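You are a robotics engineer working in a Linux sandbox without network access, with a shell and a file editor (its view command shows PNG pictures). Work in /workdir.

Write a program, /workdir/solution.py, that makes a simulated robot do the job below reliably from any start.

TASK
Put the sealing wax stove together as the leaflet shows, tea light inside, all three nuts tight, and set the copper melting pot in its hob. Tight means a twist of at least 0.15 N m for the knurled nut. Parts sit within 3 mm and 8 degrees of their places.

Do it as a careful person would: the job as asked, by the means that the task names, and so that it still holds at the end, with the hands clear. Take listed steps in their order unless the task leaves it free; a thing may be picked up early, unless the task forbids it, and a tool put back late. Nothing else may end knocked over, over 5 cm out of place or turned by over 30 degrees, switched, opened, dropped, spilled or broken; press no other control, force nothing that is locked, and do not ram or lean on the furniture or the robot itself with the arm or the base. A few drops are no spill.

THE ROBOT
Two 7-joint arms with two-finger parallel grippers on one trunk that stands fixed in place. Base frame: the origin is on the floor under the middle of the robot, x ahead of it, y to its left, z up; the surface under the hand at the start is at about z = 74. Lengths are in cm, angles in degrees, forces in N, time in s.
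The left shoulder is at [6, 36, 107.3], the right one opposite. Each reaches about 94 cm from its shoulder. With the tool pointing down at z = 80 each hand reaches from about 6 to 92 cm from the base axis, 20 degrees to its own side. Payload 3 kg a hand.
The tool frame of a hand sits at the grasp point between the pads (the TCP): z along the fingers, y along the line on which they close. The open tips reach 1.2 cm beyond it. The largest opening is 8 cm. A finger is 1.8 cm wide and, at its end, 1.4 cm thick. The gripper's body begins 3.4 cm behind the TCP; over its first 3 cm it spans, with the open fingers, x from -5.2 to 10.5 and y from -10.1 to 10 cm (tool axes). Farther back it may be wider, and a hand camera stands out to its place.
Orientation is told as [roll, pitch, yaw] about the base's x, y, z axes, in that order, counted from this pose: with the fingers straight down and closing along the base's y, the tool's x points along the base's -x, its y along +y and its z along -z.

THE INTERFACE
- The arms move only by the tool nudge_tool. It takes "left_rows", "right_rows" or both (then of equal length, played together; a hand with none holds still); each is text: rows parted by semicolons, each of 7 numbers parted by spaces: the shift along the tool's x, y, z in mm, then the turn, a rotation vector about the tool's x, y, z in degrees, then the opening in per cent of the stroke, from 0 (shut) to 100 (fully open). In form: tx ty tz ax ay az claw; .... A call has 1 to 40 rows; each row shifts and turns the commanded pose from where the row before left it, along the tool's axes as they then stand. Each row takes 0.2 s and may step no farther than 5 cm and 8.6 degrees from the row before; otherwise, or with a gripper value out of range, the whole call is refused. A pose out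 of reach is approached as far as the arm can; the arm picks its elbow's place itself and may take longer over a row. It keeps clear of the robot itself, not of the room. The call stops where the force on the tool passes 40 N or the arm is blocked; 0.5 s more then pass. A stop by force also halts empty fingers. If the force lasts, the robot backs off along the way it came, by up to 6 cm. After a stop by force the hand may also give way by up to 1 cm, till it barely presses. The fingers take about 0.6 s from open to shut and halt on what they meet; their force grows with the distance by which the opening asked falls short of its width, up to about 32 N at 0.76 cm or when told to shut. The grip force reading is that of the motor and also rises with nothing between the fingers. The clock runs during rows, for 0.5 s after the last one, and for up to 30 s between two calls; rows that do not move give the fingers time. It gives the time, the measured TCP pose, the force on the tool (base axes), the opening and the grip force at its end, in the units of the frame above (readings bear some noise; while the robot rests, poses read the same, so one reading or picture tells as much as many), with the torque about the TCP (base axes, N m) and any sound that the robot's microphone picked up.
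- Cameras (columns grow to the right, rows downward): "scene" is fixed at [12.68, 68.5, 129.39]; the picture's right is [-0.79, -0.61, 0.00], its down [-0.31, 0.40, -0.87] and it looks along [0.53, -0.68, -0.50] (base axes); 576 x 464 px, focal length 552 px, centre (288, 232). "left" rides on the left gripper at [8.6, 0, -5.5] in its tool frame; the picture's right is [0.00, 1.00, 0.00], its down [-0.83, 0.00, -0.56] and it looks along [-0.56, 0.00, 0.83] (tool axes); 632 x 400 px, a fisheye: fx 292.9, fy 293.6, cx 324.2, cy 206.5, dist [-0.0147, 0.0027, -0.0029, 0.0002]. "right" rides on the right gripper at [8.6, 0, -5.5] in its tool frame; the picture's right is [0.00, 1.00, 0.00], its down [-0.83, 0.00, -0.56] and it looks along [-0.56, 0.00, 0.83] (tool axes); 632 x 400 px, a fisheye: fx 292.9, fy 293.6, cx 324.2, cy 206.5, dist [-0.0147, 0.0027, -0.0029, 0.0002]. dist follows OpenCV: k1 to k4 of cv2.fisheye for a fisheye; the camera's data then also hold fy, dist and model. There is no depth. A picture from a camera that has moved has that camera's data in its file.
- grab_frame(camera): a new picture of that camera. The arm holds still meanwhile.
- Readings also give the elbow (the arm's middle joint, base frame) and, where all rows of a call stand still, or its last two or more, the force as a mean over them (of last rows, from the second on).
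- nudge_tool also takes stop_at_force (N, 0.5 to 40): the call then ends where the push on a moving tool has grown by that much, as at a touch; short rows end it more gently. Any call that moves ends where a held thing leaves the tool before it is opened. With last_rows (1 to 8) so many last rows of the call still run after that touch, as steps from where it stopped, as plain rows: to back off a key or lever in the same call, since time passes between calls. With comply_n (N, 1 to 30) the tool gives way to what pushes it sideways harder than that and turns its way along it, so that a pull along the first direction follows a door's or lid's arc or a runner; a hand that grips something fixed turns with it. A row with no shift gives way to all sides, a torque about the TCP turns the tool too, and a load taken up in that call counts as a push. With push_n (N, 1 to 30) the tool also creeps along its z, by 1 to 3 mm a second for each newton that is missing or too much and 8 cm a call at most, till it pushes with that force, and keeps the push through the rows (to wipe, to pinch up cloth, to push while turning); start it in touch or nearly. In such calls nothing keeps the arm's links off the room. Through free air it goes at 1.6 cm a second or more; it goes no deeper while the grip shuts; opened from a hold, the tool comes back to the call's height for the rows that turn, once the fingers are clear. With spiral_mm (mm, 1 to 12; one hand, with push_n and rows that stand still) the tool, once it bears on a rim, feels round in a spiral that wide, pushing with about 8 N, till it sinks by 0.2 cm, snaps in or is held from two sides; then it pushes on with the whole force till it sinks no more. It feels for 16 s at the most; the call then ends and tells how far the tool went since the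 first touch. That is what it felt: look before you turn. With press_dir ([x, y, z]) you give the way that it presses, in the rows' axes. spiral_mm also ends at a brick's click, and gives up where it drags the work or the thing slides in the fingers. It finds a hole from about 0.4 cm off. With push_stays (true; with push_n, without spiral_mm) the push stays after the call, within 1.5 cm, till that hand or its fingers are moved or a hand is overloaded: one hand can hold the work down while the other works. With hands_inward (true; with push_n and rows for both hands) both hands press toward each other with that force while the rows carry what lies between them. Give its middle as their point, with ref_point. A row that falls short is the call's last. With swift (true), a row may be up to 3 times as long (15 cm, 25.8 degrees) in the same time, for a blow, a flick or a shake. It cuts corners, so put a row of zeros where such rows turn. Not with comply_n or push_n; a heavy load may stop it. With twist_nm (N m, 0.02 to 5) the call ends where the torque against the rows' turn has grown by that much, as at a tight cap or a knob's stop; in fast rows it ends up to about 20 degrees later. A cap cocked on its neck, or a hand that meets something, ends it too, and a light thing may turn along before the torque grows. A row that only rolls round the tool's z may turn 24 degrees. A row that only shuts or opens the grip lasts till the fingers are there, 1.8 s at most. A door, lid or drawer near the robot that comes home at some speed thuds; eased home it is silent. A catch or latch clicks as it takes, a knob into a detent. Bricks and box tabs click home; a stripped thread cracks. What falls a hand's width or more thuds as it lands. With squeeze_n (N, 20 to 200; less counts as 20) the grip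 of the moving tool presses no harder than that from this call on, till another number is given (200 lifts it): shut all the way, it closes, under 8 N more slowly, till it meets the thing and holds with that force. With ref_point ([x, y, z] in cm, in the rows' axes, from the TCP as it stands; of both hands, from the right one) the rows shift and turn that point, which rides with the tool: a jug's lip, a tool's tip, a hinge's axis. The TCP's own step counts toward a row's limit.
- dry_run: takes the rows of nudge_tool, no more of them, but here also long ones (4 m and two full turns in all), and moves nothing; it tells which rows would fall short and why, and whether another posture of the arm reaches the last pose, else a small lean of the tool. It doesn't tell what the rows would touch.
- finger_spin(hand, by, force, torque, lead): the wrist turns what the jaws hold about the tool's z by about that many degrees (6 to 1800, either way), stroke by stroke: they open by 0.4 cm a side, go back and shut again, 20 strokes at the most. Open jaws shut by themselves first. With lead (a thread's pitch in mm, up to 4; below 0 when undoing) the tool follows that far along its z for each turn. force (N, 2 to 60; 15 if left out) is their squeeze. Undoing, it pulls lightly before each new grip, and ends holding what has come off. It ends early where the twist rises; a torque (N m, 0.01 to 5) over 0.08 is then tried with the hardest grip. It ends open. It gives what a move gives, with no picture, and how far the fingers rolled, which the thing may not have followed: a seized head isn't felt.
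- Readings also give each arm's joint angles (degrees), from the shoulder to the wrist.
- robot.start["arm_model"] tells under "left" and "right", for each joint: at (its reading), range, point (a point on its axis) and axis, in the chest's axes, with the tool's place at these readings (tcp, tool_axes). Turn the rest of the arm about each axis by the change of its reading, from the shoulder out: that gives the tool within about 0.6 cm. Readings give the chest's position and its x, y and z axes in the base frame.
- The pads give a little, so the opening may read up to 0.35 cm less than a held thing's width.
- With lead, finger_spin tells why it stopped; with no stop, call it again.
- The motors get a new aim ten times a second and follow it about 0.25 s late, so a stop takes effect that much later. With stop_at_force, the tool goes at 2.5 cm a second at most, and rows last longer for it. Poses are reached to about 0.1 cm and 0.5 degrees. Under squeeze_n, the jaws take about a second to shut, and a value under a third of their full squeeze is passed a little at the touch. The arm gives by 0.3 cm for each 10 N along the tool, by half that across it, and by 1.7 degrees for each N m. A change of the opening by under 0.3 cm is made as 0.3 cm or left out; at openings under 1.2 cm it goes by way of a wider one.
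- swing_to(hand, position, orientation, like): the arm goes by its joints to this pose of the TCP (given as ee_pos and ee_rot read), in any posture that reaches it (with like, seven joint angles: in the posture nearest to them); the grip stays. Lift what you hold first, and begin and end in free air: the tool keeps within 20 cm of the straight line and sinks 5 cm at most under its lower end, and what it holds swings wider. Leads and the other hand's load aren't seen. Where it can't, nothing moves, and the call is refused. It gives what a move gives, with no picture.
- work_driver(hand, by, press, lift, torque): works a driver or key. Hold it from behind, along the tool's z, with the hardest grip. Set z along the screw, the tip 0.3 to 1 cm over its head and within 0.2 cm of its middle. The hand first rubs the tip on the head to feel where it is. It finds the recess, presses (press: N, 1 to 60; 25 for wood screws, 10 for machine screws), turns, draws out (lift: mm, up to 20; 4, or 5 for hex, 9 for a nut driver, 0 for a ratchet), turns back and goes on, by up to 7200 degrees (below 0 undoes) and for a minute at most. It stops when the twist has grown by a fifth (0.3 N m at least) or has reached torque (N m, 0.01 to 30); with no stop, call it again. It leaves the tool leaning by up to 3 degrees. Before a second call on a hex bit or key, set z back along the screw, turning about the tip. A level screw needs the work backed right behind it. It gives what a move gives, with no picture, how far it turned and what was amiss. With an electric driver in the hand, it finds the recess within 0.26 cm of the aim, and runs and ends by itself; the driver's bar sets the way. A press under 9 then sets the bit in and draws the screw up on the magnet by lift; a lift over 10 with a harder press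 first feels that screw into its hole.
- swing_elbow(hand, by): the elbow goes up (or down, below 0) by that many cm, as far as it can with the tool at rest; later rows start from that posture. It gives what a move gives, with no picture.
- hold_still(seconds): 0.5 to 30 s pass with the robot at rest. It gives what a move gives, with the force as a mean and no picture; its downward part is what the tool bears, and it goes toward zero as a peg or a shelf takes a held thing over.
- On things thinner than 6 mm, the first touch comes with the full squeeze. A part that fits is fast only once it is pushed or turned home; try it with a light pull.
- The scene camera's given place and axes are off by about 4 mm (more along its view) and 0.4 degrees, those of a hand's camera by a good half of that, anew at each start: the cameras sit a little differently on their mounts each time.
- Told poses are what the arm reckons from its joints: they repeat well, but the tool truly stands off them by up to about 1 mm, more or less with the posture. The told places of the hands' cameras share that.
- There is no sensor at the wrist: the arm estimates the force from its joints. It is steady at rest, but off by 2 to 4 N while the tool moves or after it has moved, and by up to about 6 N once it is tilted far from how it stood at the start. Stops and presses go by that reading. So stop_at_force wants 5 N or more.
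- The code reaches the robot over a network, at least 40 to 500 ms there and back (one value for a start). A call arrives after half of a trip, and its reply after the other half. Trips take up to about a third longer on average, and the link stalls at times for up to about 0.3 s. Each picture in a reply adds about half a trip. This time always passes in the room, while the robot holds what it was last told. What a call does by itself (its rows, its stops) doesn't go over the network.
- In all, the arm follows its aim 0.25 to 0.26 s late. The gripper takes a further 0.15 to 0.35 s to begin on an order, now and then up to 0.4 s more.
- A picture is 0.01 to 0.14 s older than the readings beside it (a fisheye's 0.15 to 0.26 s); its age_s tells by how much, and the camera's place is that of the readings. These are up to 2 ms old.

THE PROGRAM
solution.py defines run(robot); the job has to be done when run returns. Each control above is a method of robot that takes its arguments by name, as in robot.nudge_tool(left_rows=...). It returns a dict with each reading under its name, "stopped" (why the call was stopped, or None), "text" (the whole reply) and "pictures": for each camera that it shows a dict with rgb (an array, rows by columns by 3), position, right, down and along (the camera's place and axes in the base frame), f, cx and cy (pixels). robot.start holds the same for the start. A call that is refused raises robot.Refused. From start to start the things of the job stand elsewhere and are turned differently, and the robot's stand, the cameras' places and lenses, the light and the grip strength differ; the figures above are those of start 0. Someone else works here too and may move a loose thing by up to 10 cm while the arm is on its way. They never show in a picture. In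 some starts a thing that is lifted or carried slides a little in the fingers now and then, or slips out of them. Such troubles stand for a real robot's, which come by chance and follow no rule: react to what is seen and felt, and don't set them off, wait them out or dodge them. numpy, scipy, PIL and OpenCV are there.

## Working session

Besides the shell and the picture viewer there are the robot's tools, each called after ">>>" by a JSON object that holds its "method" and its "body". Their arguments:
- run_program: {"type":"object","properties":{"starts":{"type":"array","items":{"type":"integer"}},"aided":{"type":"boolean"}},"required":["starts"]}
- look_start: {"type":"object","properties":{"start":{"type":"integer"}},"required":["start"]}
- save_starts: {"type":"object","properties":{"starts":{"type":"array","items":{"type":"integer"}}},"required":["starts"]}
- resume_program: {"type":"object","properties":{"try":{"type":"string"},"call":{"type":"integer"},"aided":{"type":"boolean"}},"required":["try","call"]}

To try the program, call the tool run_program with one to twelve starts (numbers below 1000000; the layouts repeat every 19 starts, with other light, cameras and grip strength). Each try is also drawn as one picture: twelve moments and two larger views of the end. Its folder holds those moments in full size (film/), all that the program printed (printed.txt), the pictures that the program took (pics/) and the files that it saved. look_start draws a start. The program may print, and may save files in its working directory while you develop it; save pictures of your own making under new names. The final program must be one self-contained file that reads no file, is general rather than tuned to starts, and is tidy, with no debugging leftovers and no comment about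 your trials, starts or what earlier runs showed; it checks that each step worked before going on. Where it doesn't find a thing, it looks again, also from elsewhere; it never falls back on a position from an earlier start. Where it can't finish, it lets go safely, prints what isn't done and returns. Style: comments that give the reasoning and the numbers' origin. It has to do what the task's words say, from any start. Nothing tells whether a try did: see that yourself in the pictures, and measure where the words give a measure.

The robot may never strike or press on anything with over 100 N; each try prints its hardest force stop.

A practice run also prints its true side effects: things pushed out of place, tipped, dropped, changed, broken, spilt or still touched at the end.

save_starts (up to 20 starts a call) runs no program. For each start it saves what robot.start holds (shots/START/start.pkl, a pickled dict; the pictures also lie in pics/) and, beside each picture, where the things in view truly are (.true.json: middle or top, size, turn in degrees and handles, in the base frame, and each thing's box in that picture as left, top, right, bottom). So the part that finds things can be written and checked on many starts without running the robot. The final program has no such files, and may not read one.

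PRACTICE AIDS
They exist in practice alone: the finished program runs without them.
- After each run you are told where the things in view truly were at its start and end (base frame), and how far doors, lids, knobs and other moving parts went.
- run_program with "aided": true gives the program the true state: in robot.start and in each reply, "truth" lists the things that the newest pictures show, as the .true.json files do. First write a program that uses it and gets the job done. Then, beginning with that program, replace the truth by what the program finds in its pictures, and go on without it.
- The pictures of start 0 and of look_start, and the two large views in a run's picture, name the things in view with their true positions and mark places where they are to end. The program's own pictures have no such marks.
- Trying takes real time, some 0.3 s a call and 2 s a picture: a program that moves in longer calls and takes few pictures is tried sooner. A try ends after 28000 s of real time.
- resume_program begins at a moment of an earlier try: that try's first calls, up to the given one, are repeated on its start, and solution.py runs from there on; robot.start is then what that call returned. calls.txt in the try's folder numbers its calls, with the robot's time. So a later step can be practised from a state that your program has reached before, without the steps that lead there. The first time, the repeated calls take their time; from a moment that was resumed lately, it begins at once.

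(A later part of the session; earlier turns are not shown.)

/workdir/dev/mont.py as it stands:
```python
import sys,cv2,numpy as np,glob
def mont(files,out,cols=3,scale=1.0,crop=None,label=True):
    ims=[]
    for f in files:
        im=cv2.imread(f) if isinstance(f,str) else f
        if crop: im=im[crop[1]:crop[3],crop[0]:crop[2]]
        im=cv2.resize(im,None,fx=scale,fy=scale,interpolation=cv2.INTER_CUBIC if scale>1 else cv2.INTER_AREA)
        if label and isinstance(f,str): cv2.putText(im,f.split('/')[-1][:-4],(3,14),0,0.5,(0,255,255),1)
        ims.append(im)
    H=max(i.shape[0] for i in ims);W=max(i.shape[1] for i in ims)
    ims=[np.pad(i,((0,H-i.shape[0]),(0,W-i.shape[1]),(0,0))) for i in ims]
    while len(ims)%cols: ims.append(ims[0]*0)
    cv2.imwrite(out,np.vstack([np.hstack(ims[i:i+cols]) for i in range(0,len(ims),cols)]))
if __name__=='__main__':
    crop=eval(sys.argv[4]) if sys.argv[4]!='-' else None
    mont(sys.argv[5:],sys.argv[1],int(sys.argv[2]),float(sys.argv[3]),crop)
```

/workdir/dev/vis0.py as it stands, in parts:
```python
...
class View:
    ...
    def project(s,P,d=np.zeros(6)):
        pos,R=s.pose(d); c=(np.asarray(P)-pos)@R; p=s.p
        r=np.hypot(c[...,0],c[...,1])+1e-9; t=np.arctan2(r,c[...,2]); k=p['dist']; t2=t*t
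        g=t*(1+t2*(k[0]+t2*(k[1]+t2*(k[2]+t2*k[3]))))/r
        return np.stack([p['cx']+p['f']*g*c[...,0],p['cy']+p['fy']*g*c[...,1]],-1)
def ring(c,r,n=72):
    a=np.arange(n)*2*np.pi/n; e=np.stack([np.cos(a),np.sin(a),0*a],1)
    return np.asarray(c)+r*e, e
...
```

```bash
cd /workdir; cat dev/e5.py; cat dev/vis0.py; cat dev/m2.py
```

```text
def run(robot):
    b=Bot(robot)
    c=np.array([64.9,-9.7])+[0,.04]; sa=78+90
    S=[c+4.6*pol(sa+120*k) for k in range(3)]
    b.go('left',[55,30,100])
    # tea light
    h='right'; t=[63.2,-44]; o=[0,-6,0]
    b.go(h,[*t,84],o,claw=70); b.go(h,[*t,77.0],o,step=1.5); b.grip(h,0,squeeze_n=20); b.go(h,[*t,90],o)
    o=[0,-6,near(sa+60,120,20)]
    b.go(h,[*c,90],o); tr(b,h,'tea','base'); b.go(h,[*c,80.3],o,stop_at_force=8); tr(b,h,'tea','base'); b.go(h,[*c,78.7],o,stop_at_force=6,step=.2); tr(b,h,'tea','base')
    b.grip(h,60); b.go(h,[*c,90],o); tr(b,h,'tea','base'); b.go(h,[55,-35,100])
    h='left'
    for (x,y,z),s in zip(((53.6,13.1,76.3),(59.3,15.2,77.2),(72.1,11.3,77.2)),S):
        o=[0,0,-20]
        for k in range(3):
            b.go(h,[x,y,90],o,claw=45); b.go(h,[x,y,z+2.3],o,step=2); b.grip(h,0,squeeze_n=200)
            for dz in (3.5,5,8): 
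                r=b.go(h,[x,y,z+dz],o); tr(b,h,'pillar')
            b.go(h,[x,y,91],o)
            if b.last[h+'_opening']>1: break
        b.go(h,[*s,91],o); b.go(h,[*s,88.2],o,step=1); tr(b,h,'pillar','base')
        r=b.go(h,[*s,86.5],o,step=.2,stop_at_force=6); say(r)
        if r['stopped']:
            r=b.send(h,[[0,0,0,0,0,0,0]]*3,push_n=8,spiral_mm=4); say(r); b.show(h); b.cmd[h]=b.pose(h); s=b.pose(h)[0][:2]
        r=b.go(h,[*s,81.65],o,step=.5,stop_at_force=8); say(r)
        b.grip(h,40); b.go(h,[*s,90],o); tr(b,h,'pillar','base')
    pc=np.array([63.3,5.44]); g=pc+3.66*pol(60); o=[0,0,-30]
    b.go(h,[*g,88],o,claw=73); b.go(h,[*g,77.2],o,step=1,stop_at_force=8); b.grip(h,0); tr(b,h,'hob')
    b.go(h,[*g,88],o,step=2); tr(b,h,'hob')
    ga=near(sa+60,120,60); g=c+3.66*pol(ga); o=[0,0,ga-90]
    b.go(h,[*g,88],o); b.go(h,[*g,84.6],o,step=1); tr(b,h,'hob','base')
    r=b.go(h,[*g,82.3],o,step=.2,stop_at_force=7); say(r); tr(b,h,'hob','base')
    b.grip(h,70); b.go(h,[*g,92],o); tr(b,h,'hob','base')
    b.go(h,[55,30,100]); tr(b,h,'hob')
    h='right'; s=S[0]; x,y=63.5,-30.8; o=[0,0,70]
    b.go(h,[x,y,86],o,claw=55); b.go(h,[x,y,76.55],o,step=1.5); b.grip(h,0,squeeze_n=200); b.go(h,[x,y,88],o)
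    o=[0,0,20]; b.go(h,[*s,88],o); b.go(h,[*s,85.4],o,step=1); tr(b,h,'nut','base')
    r=b.go(h,[*s,83.8],o,step=.1,stop_at_force=5); say(r); tr(b,h,'nut','base')
    for i in range(3):
        r=b.last=robot.finger_spin(hand=h,by=720,lead=1.0,torque=0.2); say(r); b.show(h); tr(b,h,'nut','base')
    b.save()
import numpy as np, cv2, pickle
from scipy.spatial.transform import Rotation as Rot
from scipy.optimize import least_squares
from scipy.ndimage import map_coordinates, gaussian_filter1d
R0=np.diag([-1.,1,-1])
def rot(rpy): return Rot.from_euler('xyz',rpy,degrees=True).as_matrix()@R0
def rv(v): return Rot.from_rotvec(v).as_matrix()
class View:
    def __init__(s,p):
        s.p=p; s.rgb=p['rgb']; s.pos=np.array(p['position'],float)
        U,_,V=np.linalg.svd(np.array([p['right'],p['down'],p['along']]).T); s.R=U@V
        s.img=s.rgb.astype(np.float32)
    def pose(s,d): return s.pos+s.R@d[:3], s.R@rv(d[3:6])
    def project(s,P,d=np.zeros(6)):
        pos,R=s.pose(d); c=(np.asarray(P)-pos)@R; p=s.p
        r=np.hypot(c[...,0],c[...,1])+1e-9; t=np.arctan2(r,c[...,2]); k=p['dist']; t2=t*t
        g=t*(1+t2*(k[0]+t2*(k[1]+t2*(k[2]+t2*k[3]))))/r
        return np.stack([p['cx']+p['f']*g*c[...,0],p['cy']+p['fy']*g*c[...,1]],-1)
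def ring(c,r,n=72):
    a=np.arange(n)*2*np.pi/n; e=np.stack([np.cos(a),np.sin(a),0*a],1)
    return np.asarray(c)+r*e, e
def draw(v,pts,scale=3,crop=None,d=np.zeros(6),col=(0,255,0),im=None):
    if im is None: im=cv2.resize((255*(v.rgb[:,:,::-1]/255.)**0.75).astype(np.uint8),None,fx=scale,fy=scale,interpolation=cv2.INTER_CUBIC)
    uv=v.project(pts,d) if np.shape(pts)[-1]==3 else pts
    for u in uv: cv2.circle(im,tuple(((u+0.5)*scale*16-8).astype(int).tolist()),16,col,-1,cv2.LINE_AA,4)
    return im
def search(v,uv,n,L=5):
    t=np.arange(-L,L+.01,.5); tan=np.stack([-n[:,1],n[:,0]],1)
    pr=0
    for k in (-1,0,1):
        q=uv[:,None]+t[None,:,None]*n[:,None]+k*tan[:,None]
        pr=pr+cv2.remap(v.img,q[...,0].astype(np.float32),q[...,1].astype(np.float32),cv2.INTER_LINEAR)/3
    g=np.linalg.norm(gaussian_filter1d(pr,1.4,axis=1,order=1,mode='nearest'),axis=2)*2
    i=np.clip(g.argmax(1),1,len(t)-2); a=np.arange(len(uv))
    l,c,r=g[a,i-1],g[a,i],g[a,i+1]
    off=t[i]+0.25*(l-r)/np.minimum(l-2*c+r,-1e-6)
    ok=(c>=l)&(c>=r)&(c>4)&(np.abs(off)<L-.5)
    return off,ok,c
import sys; sys.path.insert(0,'dev')
from vis0 import *
from mont import mont
L=pickle.load(open('runs/006_start7/log.pkl','rb'))
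V=[View(r['pictures'][c]) for t,c,r,_ in L if t=='base' and c=='left']
VP=[View(r['pictures'][c]) for t,c,r,_ in L if t.startswith('plate')]
import os
MODE=sys.argv[1]; HAND=sys.argv[2]
def mk(c,r,l):
    v=View(r['pictures'][c]); R=rot(l[c+'_ee_rot']); a=np.radians(34.29)
    M=np.array([[0,1,0],[-np.cos(a),0,-np.sin(a)],[-np.sin(a),0,np.cos(a)]]).T
    if MODE=='B': v.pos=l[c+'_ee_pos']+R@[8.6,0,-5.5]; v.R=R@M
    if MODE=='C': v.pos=l[c+'_ee_pos']+v.R@M.T@[8.6,0,-5.5]
    return v
V=[mk(c,r,l) for t,c,r,l in L if t=='base' and c==HAND]
VP=[mk(c,r,l) for t,c,r,l in L if t=='plate' and c==HAND]
names='bx by yaw ztop R rs rstud ztip rrec px py pyaw pz PR ph prh pr'.split()
x0=np.array([67.2,4.0,0,76.9,6.55,4.5,.25,83.2,2.05, 68,22,0,76.7,5.85,1.65,4.5,.37, 0,0,0,0,0,0])
def base(x,cam):
    P=[];N=[];T=[]
    c=np.array([x[0],x[1],x[3]]); p,e=ring(c,x[4]); P+=[p];N+=[e];T+=[np.where(((cam-p)*e).sum(1)<0,0,-1)]
    p,e=ring(c,x[8],36); P+=[p];N+=[e];T+=[np.where(((cam-p)*e).sum(1)<0,-1,-1)]
    for k in range(3):
        a=x[2]+k*2*np.pi/3; s=c+x[5]*np.array([np.cos(a),np.sin(a),0]); d=(s-cam)*[1,1,0]; d/=np.linalg.norm(d); n=np.array([-d[1],d[0],0])
        z=np.linspace(x[3]+.5,x[7]-.4,20)
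        for sg in(1,-1):
            p=np.tile(s+sg*x[6]*n,(20,1)); p[:,2]=z; P+=[p];N+=[np.tile(sg*n,(20,1))];T+=[np.full(20,2)]
        P+=[[[s[0]+.17*d[0],s[1]+.17*d[1],x[7]]]];N+=[[d]];T+=[[3]]
    return np.vstack(P),np.vstack(N),np.concatenate(T)
def plate(x,cam):
    P=[];N=[];T=[]
    c=np.array([x[9],x[10],x[12]]); p,e=ring(c,x[13]); f=((cam-p)*e).sum(1)>0; P+=[p];N+=[e];T+=[np.where(f,-1,4)]
    p,e=ring(c,x[14],36); f=((cam-p)*e).sum(1)>0; P+=[p];N+=[e];T+=[np.where(f,5,-1)]
    for k in range(3):
        a=x[11]+k*2*np.pi/3; s=c+x[15]*np.array([np.cos(a),np.sin(a),0]); p,e=ring(s,x[16],16);P+=[p];N+=[e];T+=[np.full(16,6)]
    return np.vstack(P),np.vstack(N),np.concatenate(T)
jobs=[(v,base) for v in V]+[(v,plate) for v in VP]
x=x0.copy()
for it,Ls in enumerate((8,6,4,3,2.5,2.5)):
    M=[]
    for v,m in jobs:
        d=x[-6:]; P,N,T=m(x,v.pose(d)[0]); uv=v.project(P,d)
        # image normal: perpendicular to the projected tangent
        tan=np.cross(N,[0,0,1.]); tan[T==2]=[0,0,1]
        t=v.project(P+.01*tan,d)-uv; t/=np.linalg.norm(t,axis=1)[:,None]; n=np.stack([-t[:,1],t[:,0]],1)
        off,ok,c=search(v,uv,n,Ls); ok&=(T>=0)&(uv[:,1]>5)&(uv[:,1]<340)
        if it<2: ok&=np.isin(T,(0,4,5))
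        M.append((uv+off[:,None]*n,n,ok,T))
    def res(x):
        o=[((v.project(m(x,v.pose(x[-6:])[0])[0],x[-6:])-q)*n).sum(1)[ok] for (v,m),(q,n,ok,T) in zip(jobs,M)]
        res.o=o
        return np.concatenate(o+[(x[:-6]-x0[:-6])/1,x[-6:-3]/.2,x[-3:]/.004])
    x=least_squares(res,x,loss='cauchy',f_scale=.5).x
    if it==5: print(np.median(abs(np.concatenate(res.o))).round(3),[round(float(np.median(abs(o))),2) for o in res.o])
print(dict(zip(names,x.round(3).tolist())),x[-6:-3].round(3),np.degrees(x[-3:]).round(2))
ims=[]
for (v,m),(q,n,ok,T) in zip(jobs,M):
    im=draw(v,m(x,v.pose(x[-6:])[0])[0],2,d=x[-6:]); ims.append(draw(v,q[ok],2,col=(0,0,255),im=im)[60:660,340:940])
mont(ims[:9],'pics/a.png',3)
```

```bash
cd /workdir; tail -n +151 layouts.txt | grep -v folding | awk '{ if ($1 ~ /^[0-9]+$/) printf "\n%s: ", $1; else printf "%s | ", $0 }' | sed 's/  */ /g; s/\[1.4, 1.4, 4.6\]//g; s/\[2.5, 2.5, 1.4\]//g; s/\[74.9, 7[0-9.]*\]//g; s/brass //g; s/knurled //g; s/copper melting //g'; cat dev/e6.py; cat dev/mont.py; ls shots/0 shots/0/pics
```

```text
 hob plate [68.8, 20.5, 76.5] [11.7, 11.7, 0.4] -90.0 0 [76.3, 76.7] | nut [59.5, -24.3, 75.1]  -106.0 49 [73.5, 76.8] | nut [59.5, -16.1, 75.1]  52.0 49 [73.3, 76.9] | nut [81.3, 12.2, 75.6]  -90.0 0  | stove base [78.4, -0.4, 79.0] [13.1, 13.1, 8.3] 5.0 0 [74.9, 83.2] | stove work board [74.8, 2.5, 75.1] [74.0, 29.0, 2.3] -90.0 0 [74.0, 76.3] | tea light [67.5, -30.0, 75.7] [3.8, 3.8, 1.6] 149.0 0  | 
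13: pillar [58.4, 33.4, 77.2]  4.0 0  | pillar [71.8, 26.8, 77.2]  29.0 0  | pillar [76.9, 18.4, 77.2]  -31.0 0  | pot [74.6, -30.1, 76.2] [4.2, 4.2, 2.6] -49.0 0  | hob plate [62.8, 20.0, 76.5] [11.7, 11.7, 0.4] -89.0 0 [76.3, 76.7] | nut [67.5, -29.9, 75.6]  -99.0 0  | nut [72.7, -9.0, 75.6]  53.0 0  | nut [73.1, -17.1, 75.6]  12.0 0  | stove base [60.1, -0.8, 79.0] [13.1, 13.1, 8.3] -30.0 0 [74.9, 83.2] | stove work board [69.1, 2.1, 75.1] [74.0, 29.0, 2.3] -89.0 0 [74.0, 76.3] | tea light [59.0, -29.5, 75.7] [3.8, 3.8, 1.6] -137.0 0  | 
14: pillar [63.1, 0.2, 77.2]  112.0 0  | pillar [65.9, 23.7, 77.2]  -120.0 0  | pillar [74.5, 25.9, 77.2]  105.0 0  | pot [72.2, -38.7, 76.2] [4.2, 4.2, 2.6] 160.0 0  | hob plate [62.5, 9.3, 76.5] [11.7, 11.7, 0.4] -89.0 0 [76.3, 76.7] | nut [57.3, -43.5, 75.6]  32.0 0  | nut [69.7, -44.0, 75.6]  -175.0 0  | nut [78.4, 0.2, 75.6]  -72.0 0  | stove base [71.7, -11.8, 79.0] [13.1, 13.1, 8.3] 84.0 0 [74.9, 83.2] | stove work board [68.9, -8.6, 75.1] [74.0, 29.0, 2.3] -89.0 0 [74.0, 76.3] | tea light [55.2, -30.8, 75.7] [3.8, 3.8, 1.6] 90.0 0  | 
15: pillar [54.2, 32.0, 77.2]  90.0 0  | pillar [57.7, 2.8, 77.2]  126.0 0  | pillar [71.9, 14.4, 77.2]  -143.0 0  | pot [61.4, -25.6, 76.2] [4.2, 4.2, 2.6] -162.0 0  | hob plate [62.5, 18.6, 76.5] [11.7, 11.7, 0.4] -89.0 0 [76.3, 76.7] | nut [71.7, -9.2, 75.6]  164.0 0  | nut [77.5, -26.0, 75.6]  -28.0 0  | nut [78.5, -16.2, 75.6]  -41.0 0  | stove base [72.8, 3.9, 79.0] [13.1, 13.1, 8.3] 13.0 0 [74.9, 83.2] | stove work board [68.9, 0.8, 75.1] [74.0, 29.0, 2.3] -89.0 0 [74.0, 76.3] | tea light [54.4, -20.1, 75.5] [3.8, 3.8, 1.6] -90.0 28 [73.9, 77.2] | 
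16: pillar [51.3, 25.1, 76.3]  -132.0 0 [74.0, 78.6] | pillar [75.7, 9.3, 77.2]  -153.0 0  | pillar [79.6, 6.7, 77.2]  139.0 0  | pot [77.7, -26.4, 76.2] [4.2, 4.2, 2.6] 121.0 0  | hob plate [63.0, 17.0, 76.5] [11.7, 11.7, 0.4] -90.0 0 [76.3, 76.7] | nut [65.2, -19.6, 75.6]  -74.0 0  | nut [70.8, -34.8, 75.6]  -41.0 0  | nut [75.4, -7.6, 75.6]  -18.0 0  | stove base [58.3, -0.4, 79.0] [13.1, 13.1, 8.3] -151.0 2 [74.5, 83.4] | stove work board [69.0, -1.0, 75.1] [74.0, 29.0, 2.3] -90.0 0 [74.0, 76.3] | tea light [69.3, -28.5, 75.7] [3.8, 3.8, 1.6] 178.0 0  | 
17: pillar [51.0, 21.8, 76.3]  70.0 0 [74.0, 78.6] | pillar [66.6, -0.2, 77.2]  51.0 0  | pillar [74.1, 25.8, 77.2]  -64.0 0  | pot [74.5, -35.7, 76.2] [4.2, 4.2, 2.6] -78.0 0  | hob plate [63.0, 12.0, 76.5] [11.7, 11.7, 0.4] -90.0 0 [76.3, 76.7] | nut [57.8, -40.3, 75.6]  -85.0 0  | nut [62.6, -23.9, 75.6]  77.0 0  | nut [69.2, -11.1, 75.6]  97.0 0  | stove base [79.1, 9.6, 79.0] [13.1, 13.1, 8.3] 176.0 0 [74.9, 83.2] | stove work board [69.0, -6.0, 75.1] [74.0, 29.0, 2.3] -90.0 0 [74.0, 76.3] | tea light [57.4, -34.8, 75.7] [3.8, 3.8, 1.6] -136.0 0  | 
18: pillar [51.3, 17.9, 76.3]  -53.0 0 [74.0, 78.6] | pillar [67.3, 26.3, 77.2]  110.0 0  | pillar [80.1, 6.9, 77.2]  95.0 0  | pot [62.2, -24.4, 76.2] [4.2, 4.2, 2.6] 58.0 0  | hob plate [63.1, 10.0, 76.5] [11.7, 11.7, 0.4] -90.0 0 [76.3, 76.7] | nut [53.5, 3.1, 74.9]  14.0 34 [73.4, 76.4] | nut [56.2, -34.3, 75.6]  -172.0 0  | nut [73.7, -28.6, 75.6]  -36.0 0  | stove base [76.0, -9.6, 79.0] [13.1, 13.1, 8.3] -164.0 0 [74.9, 83.2] | stove work board [69.2, -8.0, 75.1] [74.0, 29.0, 2.3] -90.0 0 [74.0, 76.3] | tea light [75.4, -36.0, 75.7] [3.8, 3.8, 1.6] 102.0 0  | def st(b,h,tag):
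    r=b.last; b.snap(h); T={t['name']:t for t in b.truth if t['centre'][2]>78}
    print(tag,r[h+'_ee_pos'],r[h+'_ee_rot'],'F',r[h+'_force'],'T',r[h+'_torque'],r[h+'_opening'],'LF',r['left_force'],r['left_torque'][2],[(n[-4:],T[n]['centre'],T[n]['yaw']) for n in ('stove base','knurled nut') if n in T],r['stopped'] and r['stopped'][:90],r.get('sound',''))
def run(robot):
    b=Bot(robot); h='right'; b.claw[h]=48
    b.go(h,[60.1,-8.6,83.7],[0,0,35]); st(b,h,'open')
    P=np.array([64.6,-9.6])+5.2*pol(15); o=[0,-40,-130]; R=rot(o)
    tcp=np.array([*P,82.1])-1.2*R[:,2]+0.9*R[:,0]*-1
    b.go('left',[70,10,100],[0,0,-130],claw=0); b.go('left',tcp+[2,4,6],o); b.go('left',tcp+[0,0,1.5],o)
    r=b.go('left',tcp-[0,0,1],o,step=.2,stop_at_force=6)
    d=R.T@[0,0,-1]
    r=b.send('left',[[0]*7]*3,push_n=12,press_dir=d.round(3).tolist(),push_stays=True); say(r); b.show('left')
    for sg in (1,-1):
        r=robot.dry_run(right_rows='; '.join(['0 0 0 0 0 %d 48'%(sg*10)]*12)); print(r['text'])
    b.go(h,[60.1,-8.6,83.7],[0,0,65]); st(b,h,'open')
    b.grip(h,0); st(b,h,'shut')
    for k in range(2):
      for i in range(8):
        b.send(h,[[0,0,0,0,0,4,0]]*2); st(b,h,'turn')
      b.grip(h,48); st(b,h,'open')
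      b.send(h,[[0,0,0,0,0,-16,48]]*4); st(b,h,'back')
      b.grip(h,0); st(b,h,'shut')
    for k in range(2):
      b.send(h,[[0,0,0,0,0,8,0]]*8,twist_nm=.25); st(b,h,'fast')
      b.grip(h,48); st(b,h,'open')
      b.cmd[h]=b.pose(h); b.go(h,[60.1,-8.6,83.7],[0,0,65]); b.grip(h,0); st(b,h,'shut')
    b.grip(h,48);b.cmd[h]=b.pose(h); b.go(h,[60.1,-8.6,83.7],[0,0,35]);
    r=b.last=robot.finger_spin(hand=h,by=60,lead=1.0,torque=0.3); say(r); st(b,h,'spin')
import sys,cv2,numpy as np,glob
def mont(files,out,cols=3,scale=1.0,crop=None,label=True):
    ims=[]
    for f in files:
        im=cv2.imread(f) if isinstance(f,str) else f
        if crop: im=im[crop[1]:crop[3],crop[0]:crop[2]]
        im=cv2.resize(im,None,fx=scale,fy=scale,interpolation=cv2.INTER_CUBIC if scale>1 else cv2.INTER_AREA)
        if label and isinstance(f,str): cv2.putText(im,f.split('/')[-1][:-4],(3,14),0,0.5,(0,255,255),1)
        ims.append(im)
    H=max(i.shape[0] for i in ims);W=max(i.shape[1] for i in ims)
    ims=[np.pad(i,((0,H-i.shape[0]),(0,W-i.shape[1]),(0,0))) for i in ims]
    while len(ims)%cols: ims.append(ims[0]*0)
    cv2.imwrite(out,np.vstack([np.hstack(ims[i:i+cols]) for i in range(0,len(ims),cols)]))
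if __name__=='__main__':
    crop=eval(sys.argv[4]) if sys.argv[4]!='-' else None
    mont(sys.argv[5:],sys.argv[1],int(sys.argv[2]),float(sys.argv[3]),crop)
shots/0:
pics
start.pkl

shots/0/pics:
000_left.json
000_left.png
000_left.true.json
000_right.json
000_right.png
000_right.true.json
000_scene.json
000_scene.png
000_scene.true.json
```

View /workdir/start0/pics/000_right.png

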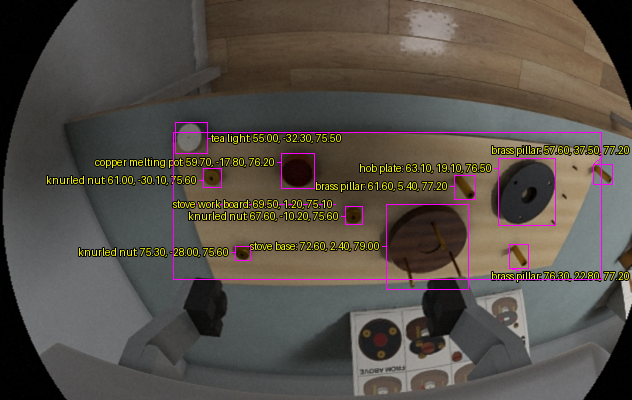

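View /workdir/start0/pics/000_scene.png

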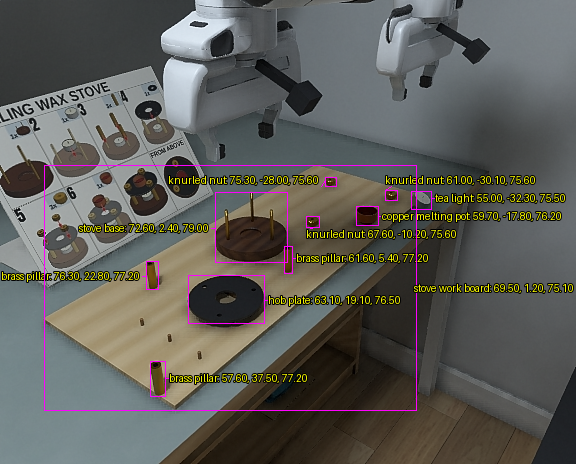

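```bash
cd /workdir; cat > dev/col.py <<'E'
import sys; sys.path.insert(0,'dev')
from vis0 import *
from mont import mont
ims=[]
for n in (1,4,9,12,15,18):
    S=pickle.load(open(f'shots/{n}/start.pkl','rb'))
    ims.append(S['pictures']['right' if n%2==0 else 'left']['rgb'][:,:,::-1].copy())
mont(ims,'pics/a.png',2)
print(S.keys()); print({k:v for k,v in S['pictures']['left'].items() if k!='rgb'})
import pprint; pprint.pprint(S['arm_model']['left'],width=200,compact=True)
E
python dev/col.py; python - <<'E'
import json,glob
names={}
for f in glob.glob('/workdir/shots/*/pics/*.true.json'):
    d=json.load(open(f)); d=d if isinstance(d,list) else d.get('things',d)
    for t in d: names.setdefault(t['name'],[]).append(t)
for k,v in names.items(): print(k,len(v),v[0].get('centre'),v[0].get('size'))
E
```

```text
dict_keys(['stopped', 'text', 'time', 'left_ee_pos', 'left_ee_rot', 'left_force', 'left_torque', 'left_opening', 'left_grasp_force', 'left_joint angles', 'left_elbow', 'right_ee_pos', 'right_ee_rot', 'right_force', 'right_torque', 'right_opening', 'right_grasp_force', 'right_joint angles', 'right_elbow', 'chest position', 'chest axes', 'pictures', 'arm_model'])
{'position': array([ 40.03,  18.53, 107.89]), 'right': array([ 8.e-04,  1.e+00, -3.e-04]), 'down': array([ 8.264e-01, -4.000e-04,  5.630e-01]), 'along': array([ 5.630e-01, -7.000e-04, -8.264e-01]), 'f': 292.9, 'cx': 324.2, 'cy': 206.5, 'fy': 293.6, 'dist': array([-0.0147,  0.0027, -0.0029,  0.0002]), 'model': 'fisheye', 'age_s': 0.191}
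{'at': [15.51, -11.73, 6.8, 138.9, 1.73, 52.78, 21.09],
 'axis': [[0.0, 0.0, -1.0], [0.2674, 0.9636, 0.0], [0.1959, -0.0543, -0.9791], [0.3772, 0.9258, 0.0241], [-0.7426, 0.2868, 0.6052], [0.3603, 0.9328, 0.0], [0.0004, -0.0002, 1.0]],
 'point': [[6.0, 36.0, 0.0], [6.0, 36.0, 0.0], [-0.19, 37.72, 30.94], [7.28, 34.63, 32.61], [40.36, 21.59, 15.93], [40.36, 21.59, 15.93], [48.56, 18.42, 5.23]],
 'range': [[-164.0, 164.0], [-99.0, 99.0], [-164.0, 164.0], [6.0, 174.0], [-164.0, 164.0], [-33.0, 179.0], [-209.0, 119.0]],
 'slides': [False, False, False, False, False, False, False],
 'tcp': [48.56, 18.42, -4.77],
 'tool_axes': [[-1.0, 0.0005, 0.0004], [0.0005, 1.0, 0.0002], [-0.0004, 0.0002, -1.0]]}
stove base 57 [64.9, -9.7, 79.0] [13.1, 13.1, 8.3]
tea light 57 [63.2, -44.0, 75.7] [3.8, 3.8, 1.6]
brass pillar 171 [72.1, 11.3, 77.2] [1.4, 1.4, 4.6]
hob plate 57 [63.3, 5.4, 76.5] [11.7, 11.7, 0.4]
copper melting pot 57 [73.2, -47.0, 76.2] [4.2, 4.2, 2.6]
knurled nut 171 [64.9, -24.4, 75.6] [2.5, 2.5, 1.4]
stove work board 54 [69.4, -12.6, 75.1] [74.0, 29.0, 2.3]
folding board 6 [75.0, 5.0, 67.8] [50.0, 42.0, 0.9]
```

View /workdir/pics/a.png

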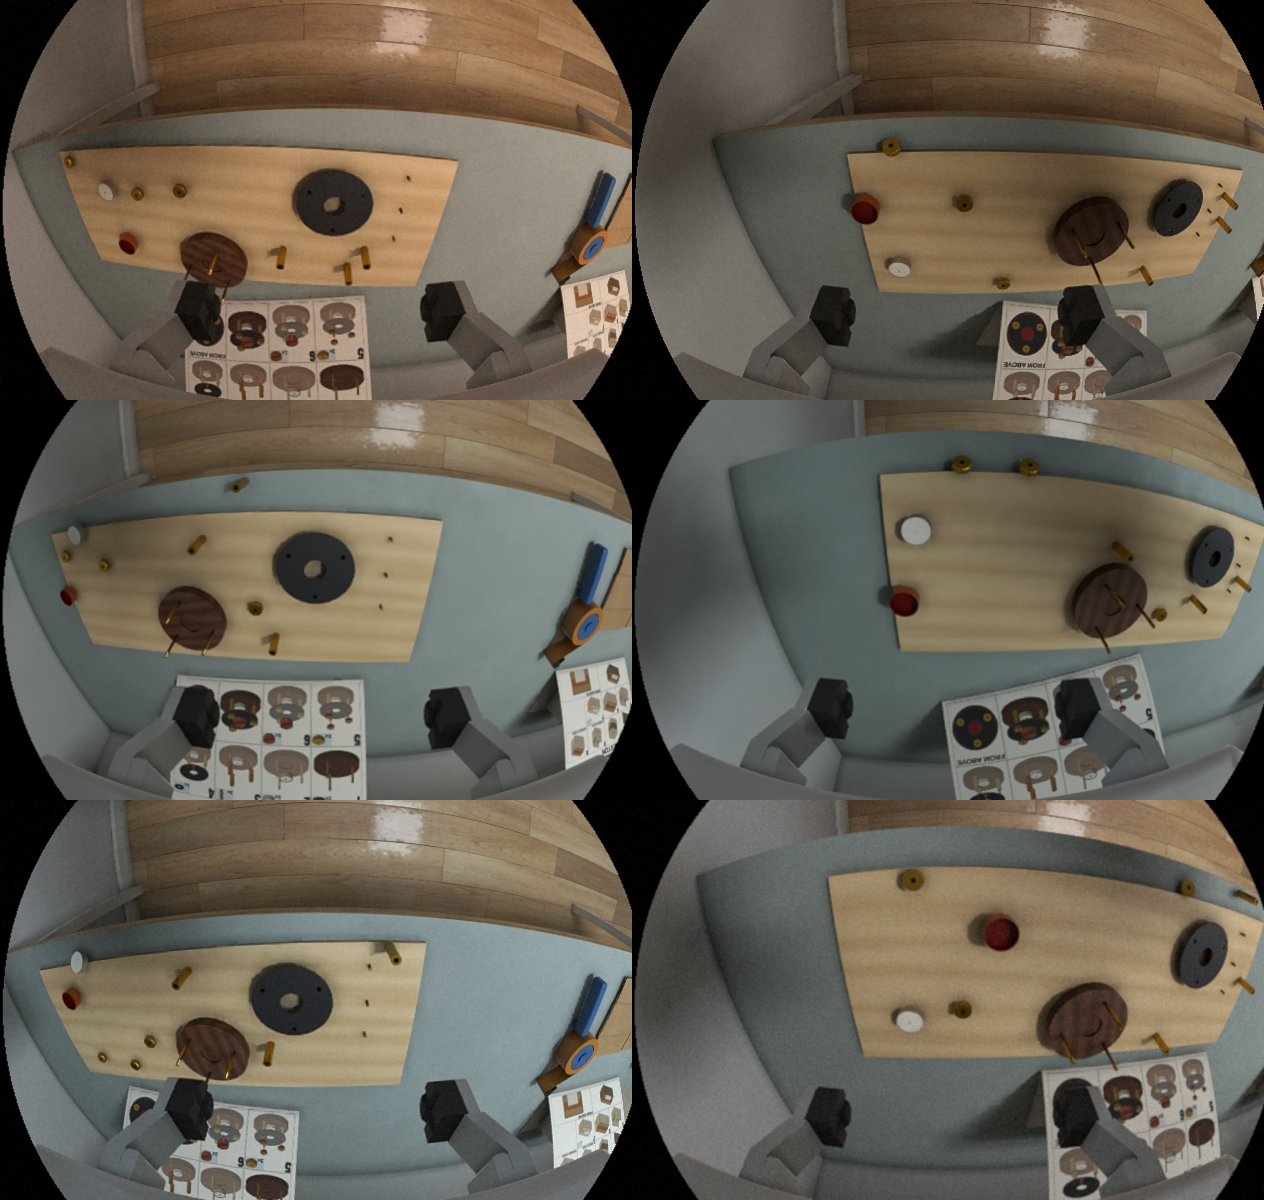

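```bash
cd /workdir; cat > dev/col.py <<'E'
import sys,json; sys.path.insert(0,'dev')
from vis0 import *
D={}
def samp(v,P):
    uv=v.project(P); ok=(uv[:,0]>60)&(uv[:,0]<580)&(uv[:,1]>5)&(uv[:,1]<275)
    if ok.mean()<.6: return None
    uv=uv[ok].astype(np.float32); return np.median(cv2.remap(v.img,uv[None,:,0],uv[None,:,1],1)[0],0)
for n in range(19):
    S=pickle.load(open(f'shots/{n}/start.pkl','rb'))
    for h in ('left','right'):
        v=View(S['pictures'][h]); T=json.load(open(f'shots/{n}/pics/000_{h}.true.json')); T=T if isinstance(T,list) else T['things']
        g=np.stack(np.meshgrid(np.arange(60,80.),np.arange(-25,25.),[74.9]),-1).reshape(-1,3)
        B=samp(v,g)
        if B is None: continue
        D.setdefault('board',[]).append(B)
        for t in T:
            c=np.array(t['centre']); k=t['name']
            r,dz={'stove base':(3.3,-1.9),'tea light':(1,.8),'brass pillar':(.3,0),'hob plate':(3.3,.2),'copper melting pot':(1.2,.8),'knurled nut':(.7,.5),'stove work board':(0,0)}.get(k,(0,0))
            if not r: continue
            s=samp(v,ring(c+[0,0,dz],r)[0])
            if s is not None: D.setdefault(k,[]).append(s/B)
            if k=='stove base':
                s=samp(v,ring([c[0],c[1],74.9],8)[0])
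                if s is not None: D.setdefault('near',[]).append(s/B)
        bd=[t for t in T if t['name']=='stove work board']
        if bd:
            c=bd[0]['centre']
            for nm,P in (('tableF',[[c[0]-17,y,74] for y in range(-20,20)]),('tableR',[[x,c[1]-40,74] for x in range(58,80)]),('edge',[[c[0]-14.5,y,74.45] for y in range(-20,20)])):
                s=samp(v,np.array(P))
                if s is not None: D.setdefault(nm,[]).append(s/B)
np.set_printoptions(precision=2,suppress=True,linewidth=200)
for k,a in D.items():
    a=np.array(a); f=np.c_[a,a[:,1]/a[:,0],a[:,2]/a[:,0]]
    print('%-20s'%k,len(a),'p3',np.percentile(f,3,0),'med',np.median(f,0),'p97',np.percentile(f,97,0))
for run in ('003_start0','004_start5','005_start5','006_start7','007_start3','008_start3'):
    L=pickle.load(open(f'runs/{run}/log.pkl','rb')); print(run,len(L),[(e[0],e[1][0]) for e in L][:60])
E
python dev/col.py | cut -c1-700
```

```text
board                37 p3 [95.69 81.82 61.01  0.78  0.55] med [135.06 113.89  84.11   0.86   0.64] p97 [163.94 141.08 108.54   0.9    0.7 ]
stove base           35 p3 [0.26 0.21 0.21 0.76 0.72] med [0.45 0.36 0.35 0.79 0.8 ] p97 [0.55 0.46 0.53 0.87 1.05]
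near                 35 p3 [0.52 0.55 0.6  0.95 0.95] med [0.78 0.79 0.79 1.   1.  ] p97 [1.   1.01 1.   1.19 1.32]
brass pillar         73 p3 [0.55 0.41 0.05 0.74 0.1 ] med [0.83 0.66 0.2  0.77 0.23] p97 [1.18 1.03 0.79 0.99 0.84]
hob plate            31 p3 [0.21 0.24 0.34 1.13 1.53] med [0.31 0.36 0.51 1.16 1.59] p97 [0.45 0.53 0.73 1.19 1.65]
copper melting pot   28 p3 [0.26 0.02 0.   0.08 0.01] med [0.39 0.07 0.07 0.17 0.16] p97 [0.57 0.23 0.19 0.43 0.42]
knurled nut          91 p3 [0.4  0.31 0.07 0.75 0.15] med [0.57 0.48 0.17 0.83 0.28] p97 [0.78 0.68 0.42 0.92 0.64]
tableF               35 p3 [0.47 0.57 0.73 1.21 1.53] med [0.6  0.74 0.95 1.25 1.6 ] p97 [0.93 1.17 1.52 1.28 1.68]
edge                 35 p3 [0.43 0.46 0.47 0.99 0.96] med [0.78 0.78 0.79 1.03 1.08] p97 [1.23 1.31 1.41 1.19 1.45]
tea light            28 p3 [0.98 1.1  1.34 1.12 1.36] med [1.15 1.31 1.63 1.14 1.43] p97 [1.47 1.7  2.16 1.16 1.48]
tableR               19 p3 [0.58 0.71 0.91 1.23 1.57] med [0.66 0.82 1.05 1.25 1.61] p97 [0.86 1.09 1.41 1.27 1.66]
003_start0 18 [('', 'l'), ('', 'l'), ('', 'l'), ('', 'l'), ('', 'l'), ('', 'l'), ('', 'l'), ('', 'l'), ('', 'l'), ('', 'l'), ('', 'l'), ('', 'l'), ('', 'r'), ('', 'r'), ('', 'r'), ('', 'r'), ('', 'r'), ('', 'r')]
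004_start5 20 [('plate', 'l'), ('plate', 'l'), ('plate side', 'l'), ('pillar', 'l'), ('pillar', 'l'), ('base', 'l'), ('base', 'l'), ('base', 'l'), ('base', 'l'), ('base', 'l'), ('base', 'l'), ('base', 'l'), ('pot side', 'r'), ('nut side', 'r'), ('nut', 'r'), ('nut held', 'r'), ('nut held', 'r'), ('shut', 'r'), ('30', 'r'), ('60', 'r')]
005_start5 14 [('hand side', 'l'), ('hand back', 'l'), ('nut', 'r'), ('nut', 'l'), ('pot', 'r'), ('pot', 'l'), ('tea', 'r'), ('tea', 'l'), ('', 'l'), ('', 'l'), ('', 'l'), ('', 's'), ('', 'l'), ('', 'l')]
006_start7 26 [('base', 'l'), ('base', 'l'), ('base', 'l'), ('base', 'l'), ('base', 'l'), ('base', 'l'), ('base', 'l'), ('base', 'l'), ('base', 'l'), ('base', 'l'), ('base', 'l'), ('plate', 'l'), ('plate', 'l'), ('plate', 'l'), ('plate', 'l'), ('plate', 'l'), ('plate', 'l'), ('base', 'r'), ('base', 'r'), ('base', 'r'), ('base', 'r'), ('base', 'r'), ('base', 'r'), ('', 's'), ('', 's'), ('', 'r')]
007_start3 18 [('t', 'r'), ('t', 'r'), ('t', 'r'), ('t', 'r'), ('t', 'l'), ('t', 'l'), ('t', 'l'), ('t', 'l'), ('t', 'l'), ('t', 'l'), ('t', 'l'), ('t', 'l'), ('t', 'l'), ('t', 'l'), ('t', 'l'), ('t', 'l'), ('t', 'r'), ('t', 'r')]
008_start3 30 [('t', 'r'), ('t', 'r'), ('t', 'r'), ('t', 'r'), ('t', 'l'), ('t', 'l'), ('t', 'l'), ('t', 'l'), ('t', 'l'), ('t', 'l'), ('t', 'l'), ('t', 'l'), ('t', 'l'), ('t', 'l'), ('t', 'l'), ('t', 'l'), ('t', 'l'), ('t', 'l'), ('t', 'l'), ('t', 'l'), ('t', 'l'), ('t', 'l'), ('t', 'l'), ('t', 'l'), ('t', 'l'), ('t', 'r'), ('t', 'r'), ('t', 'r'), ('t', 'r'), ('t', 'r')]
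```

```bash
cd /workdir; cat > dev/c2.py <<'E'
import sys,json; sys.path.insert(0,'dev')
from vis0 import *
from mont import mont
L=pickle.load(open('runs/008_start3/log.pkl','rb'))
ims=[(255*(L[i][2]['pictures'][L[i][1]]['rgb'][:,:,::-1]/255.)**.8).astype(np.uint8)[130:400,160:490] for i in (0,1,3,4,7,8,19,21,22,25,26,27)]
mont(ims,'pics/a.png',4,1.2)
E
python dev/c2.py
```

```text
(no output)
```

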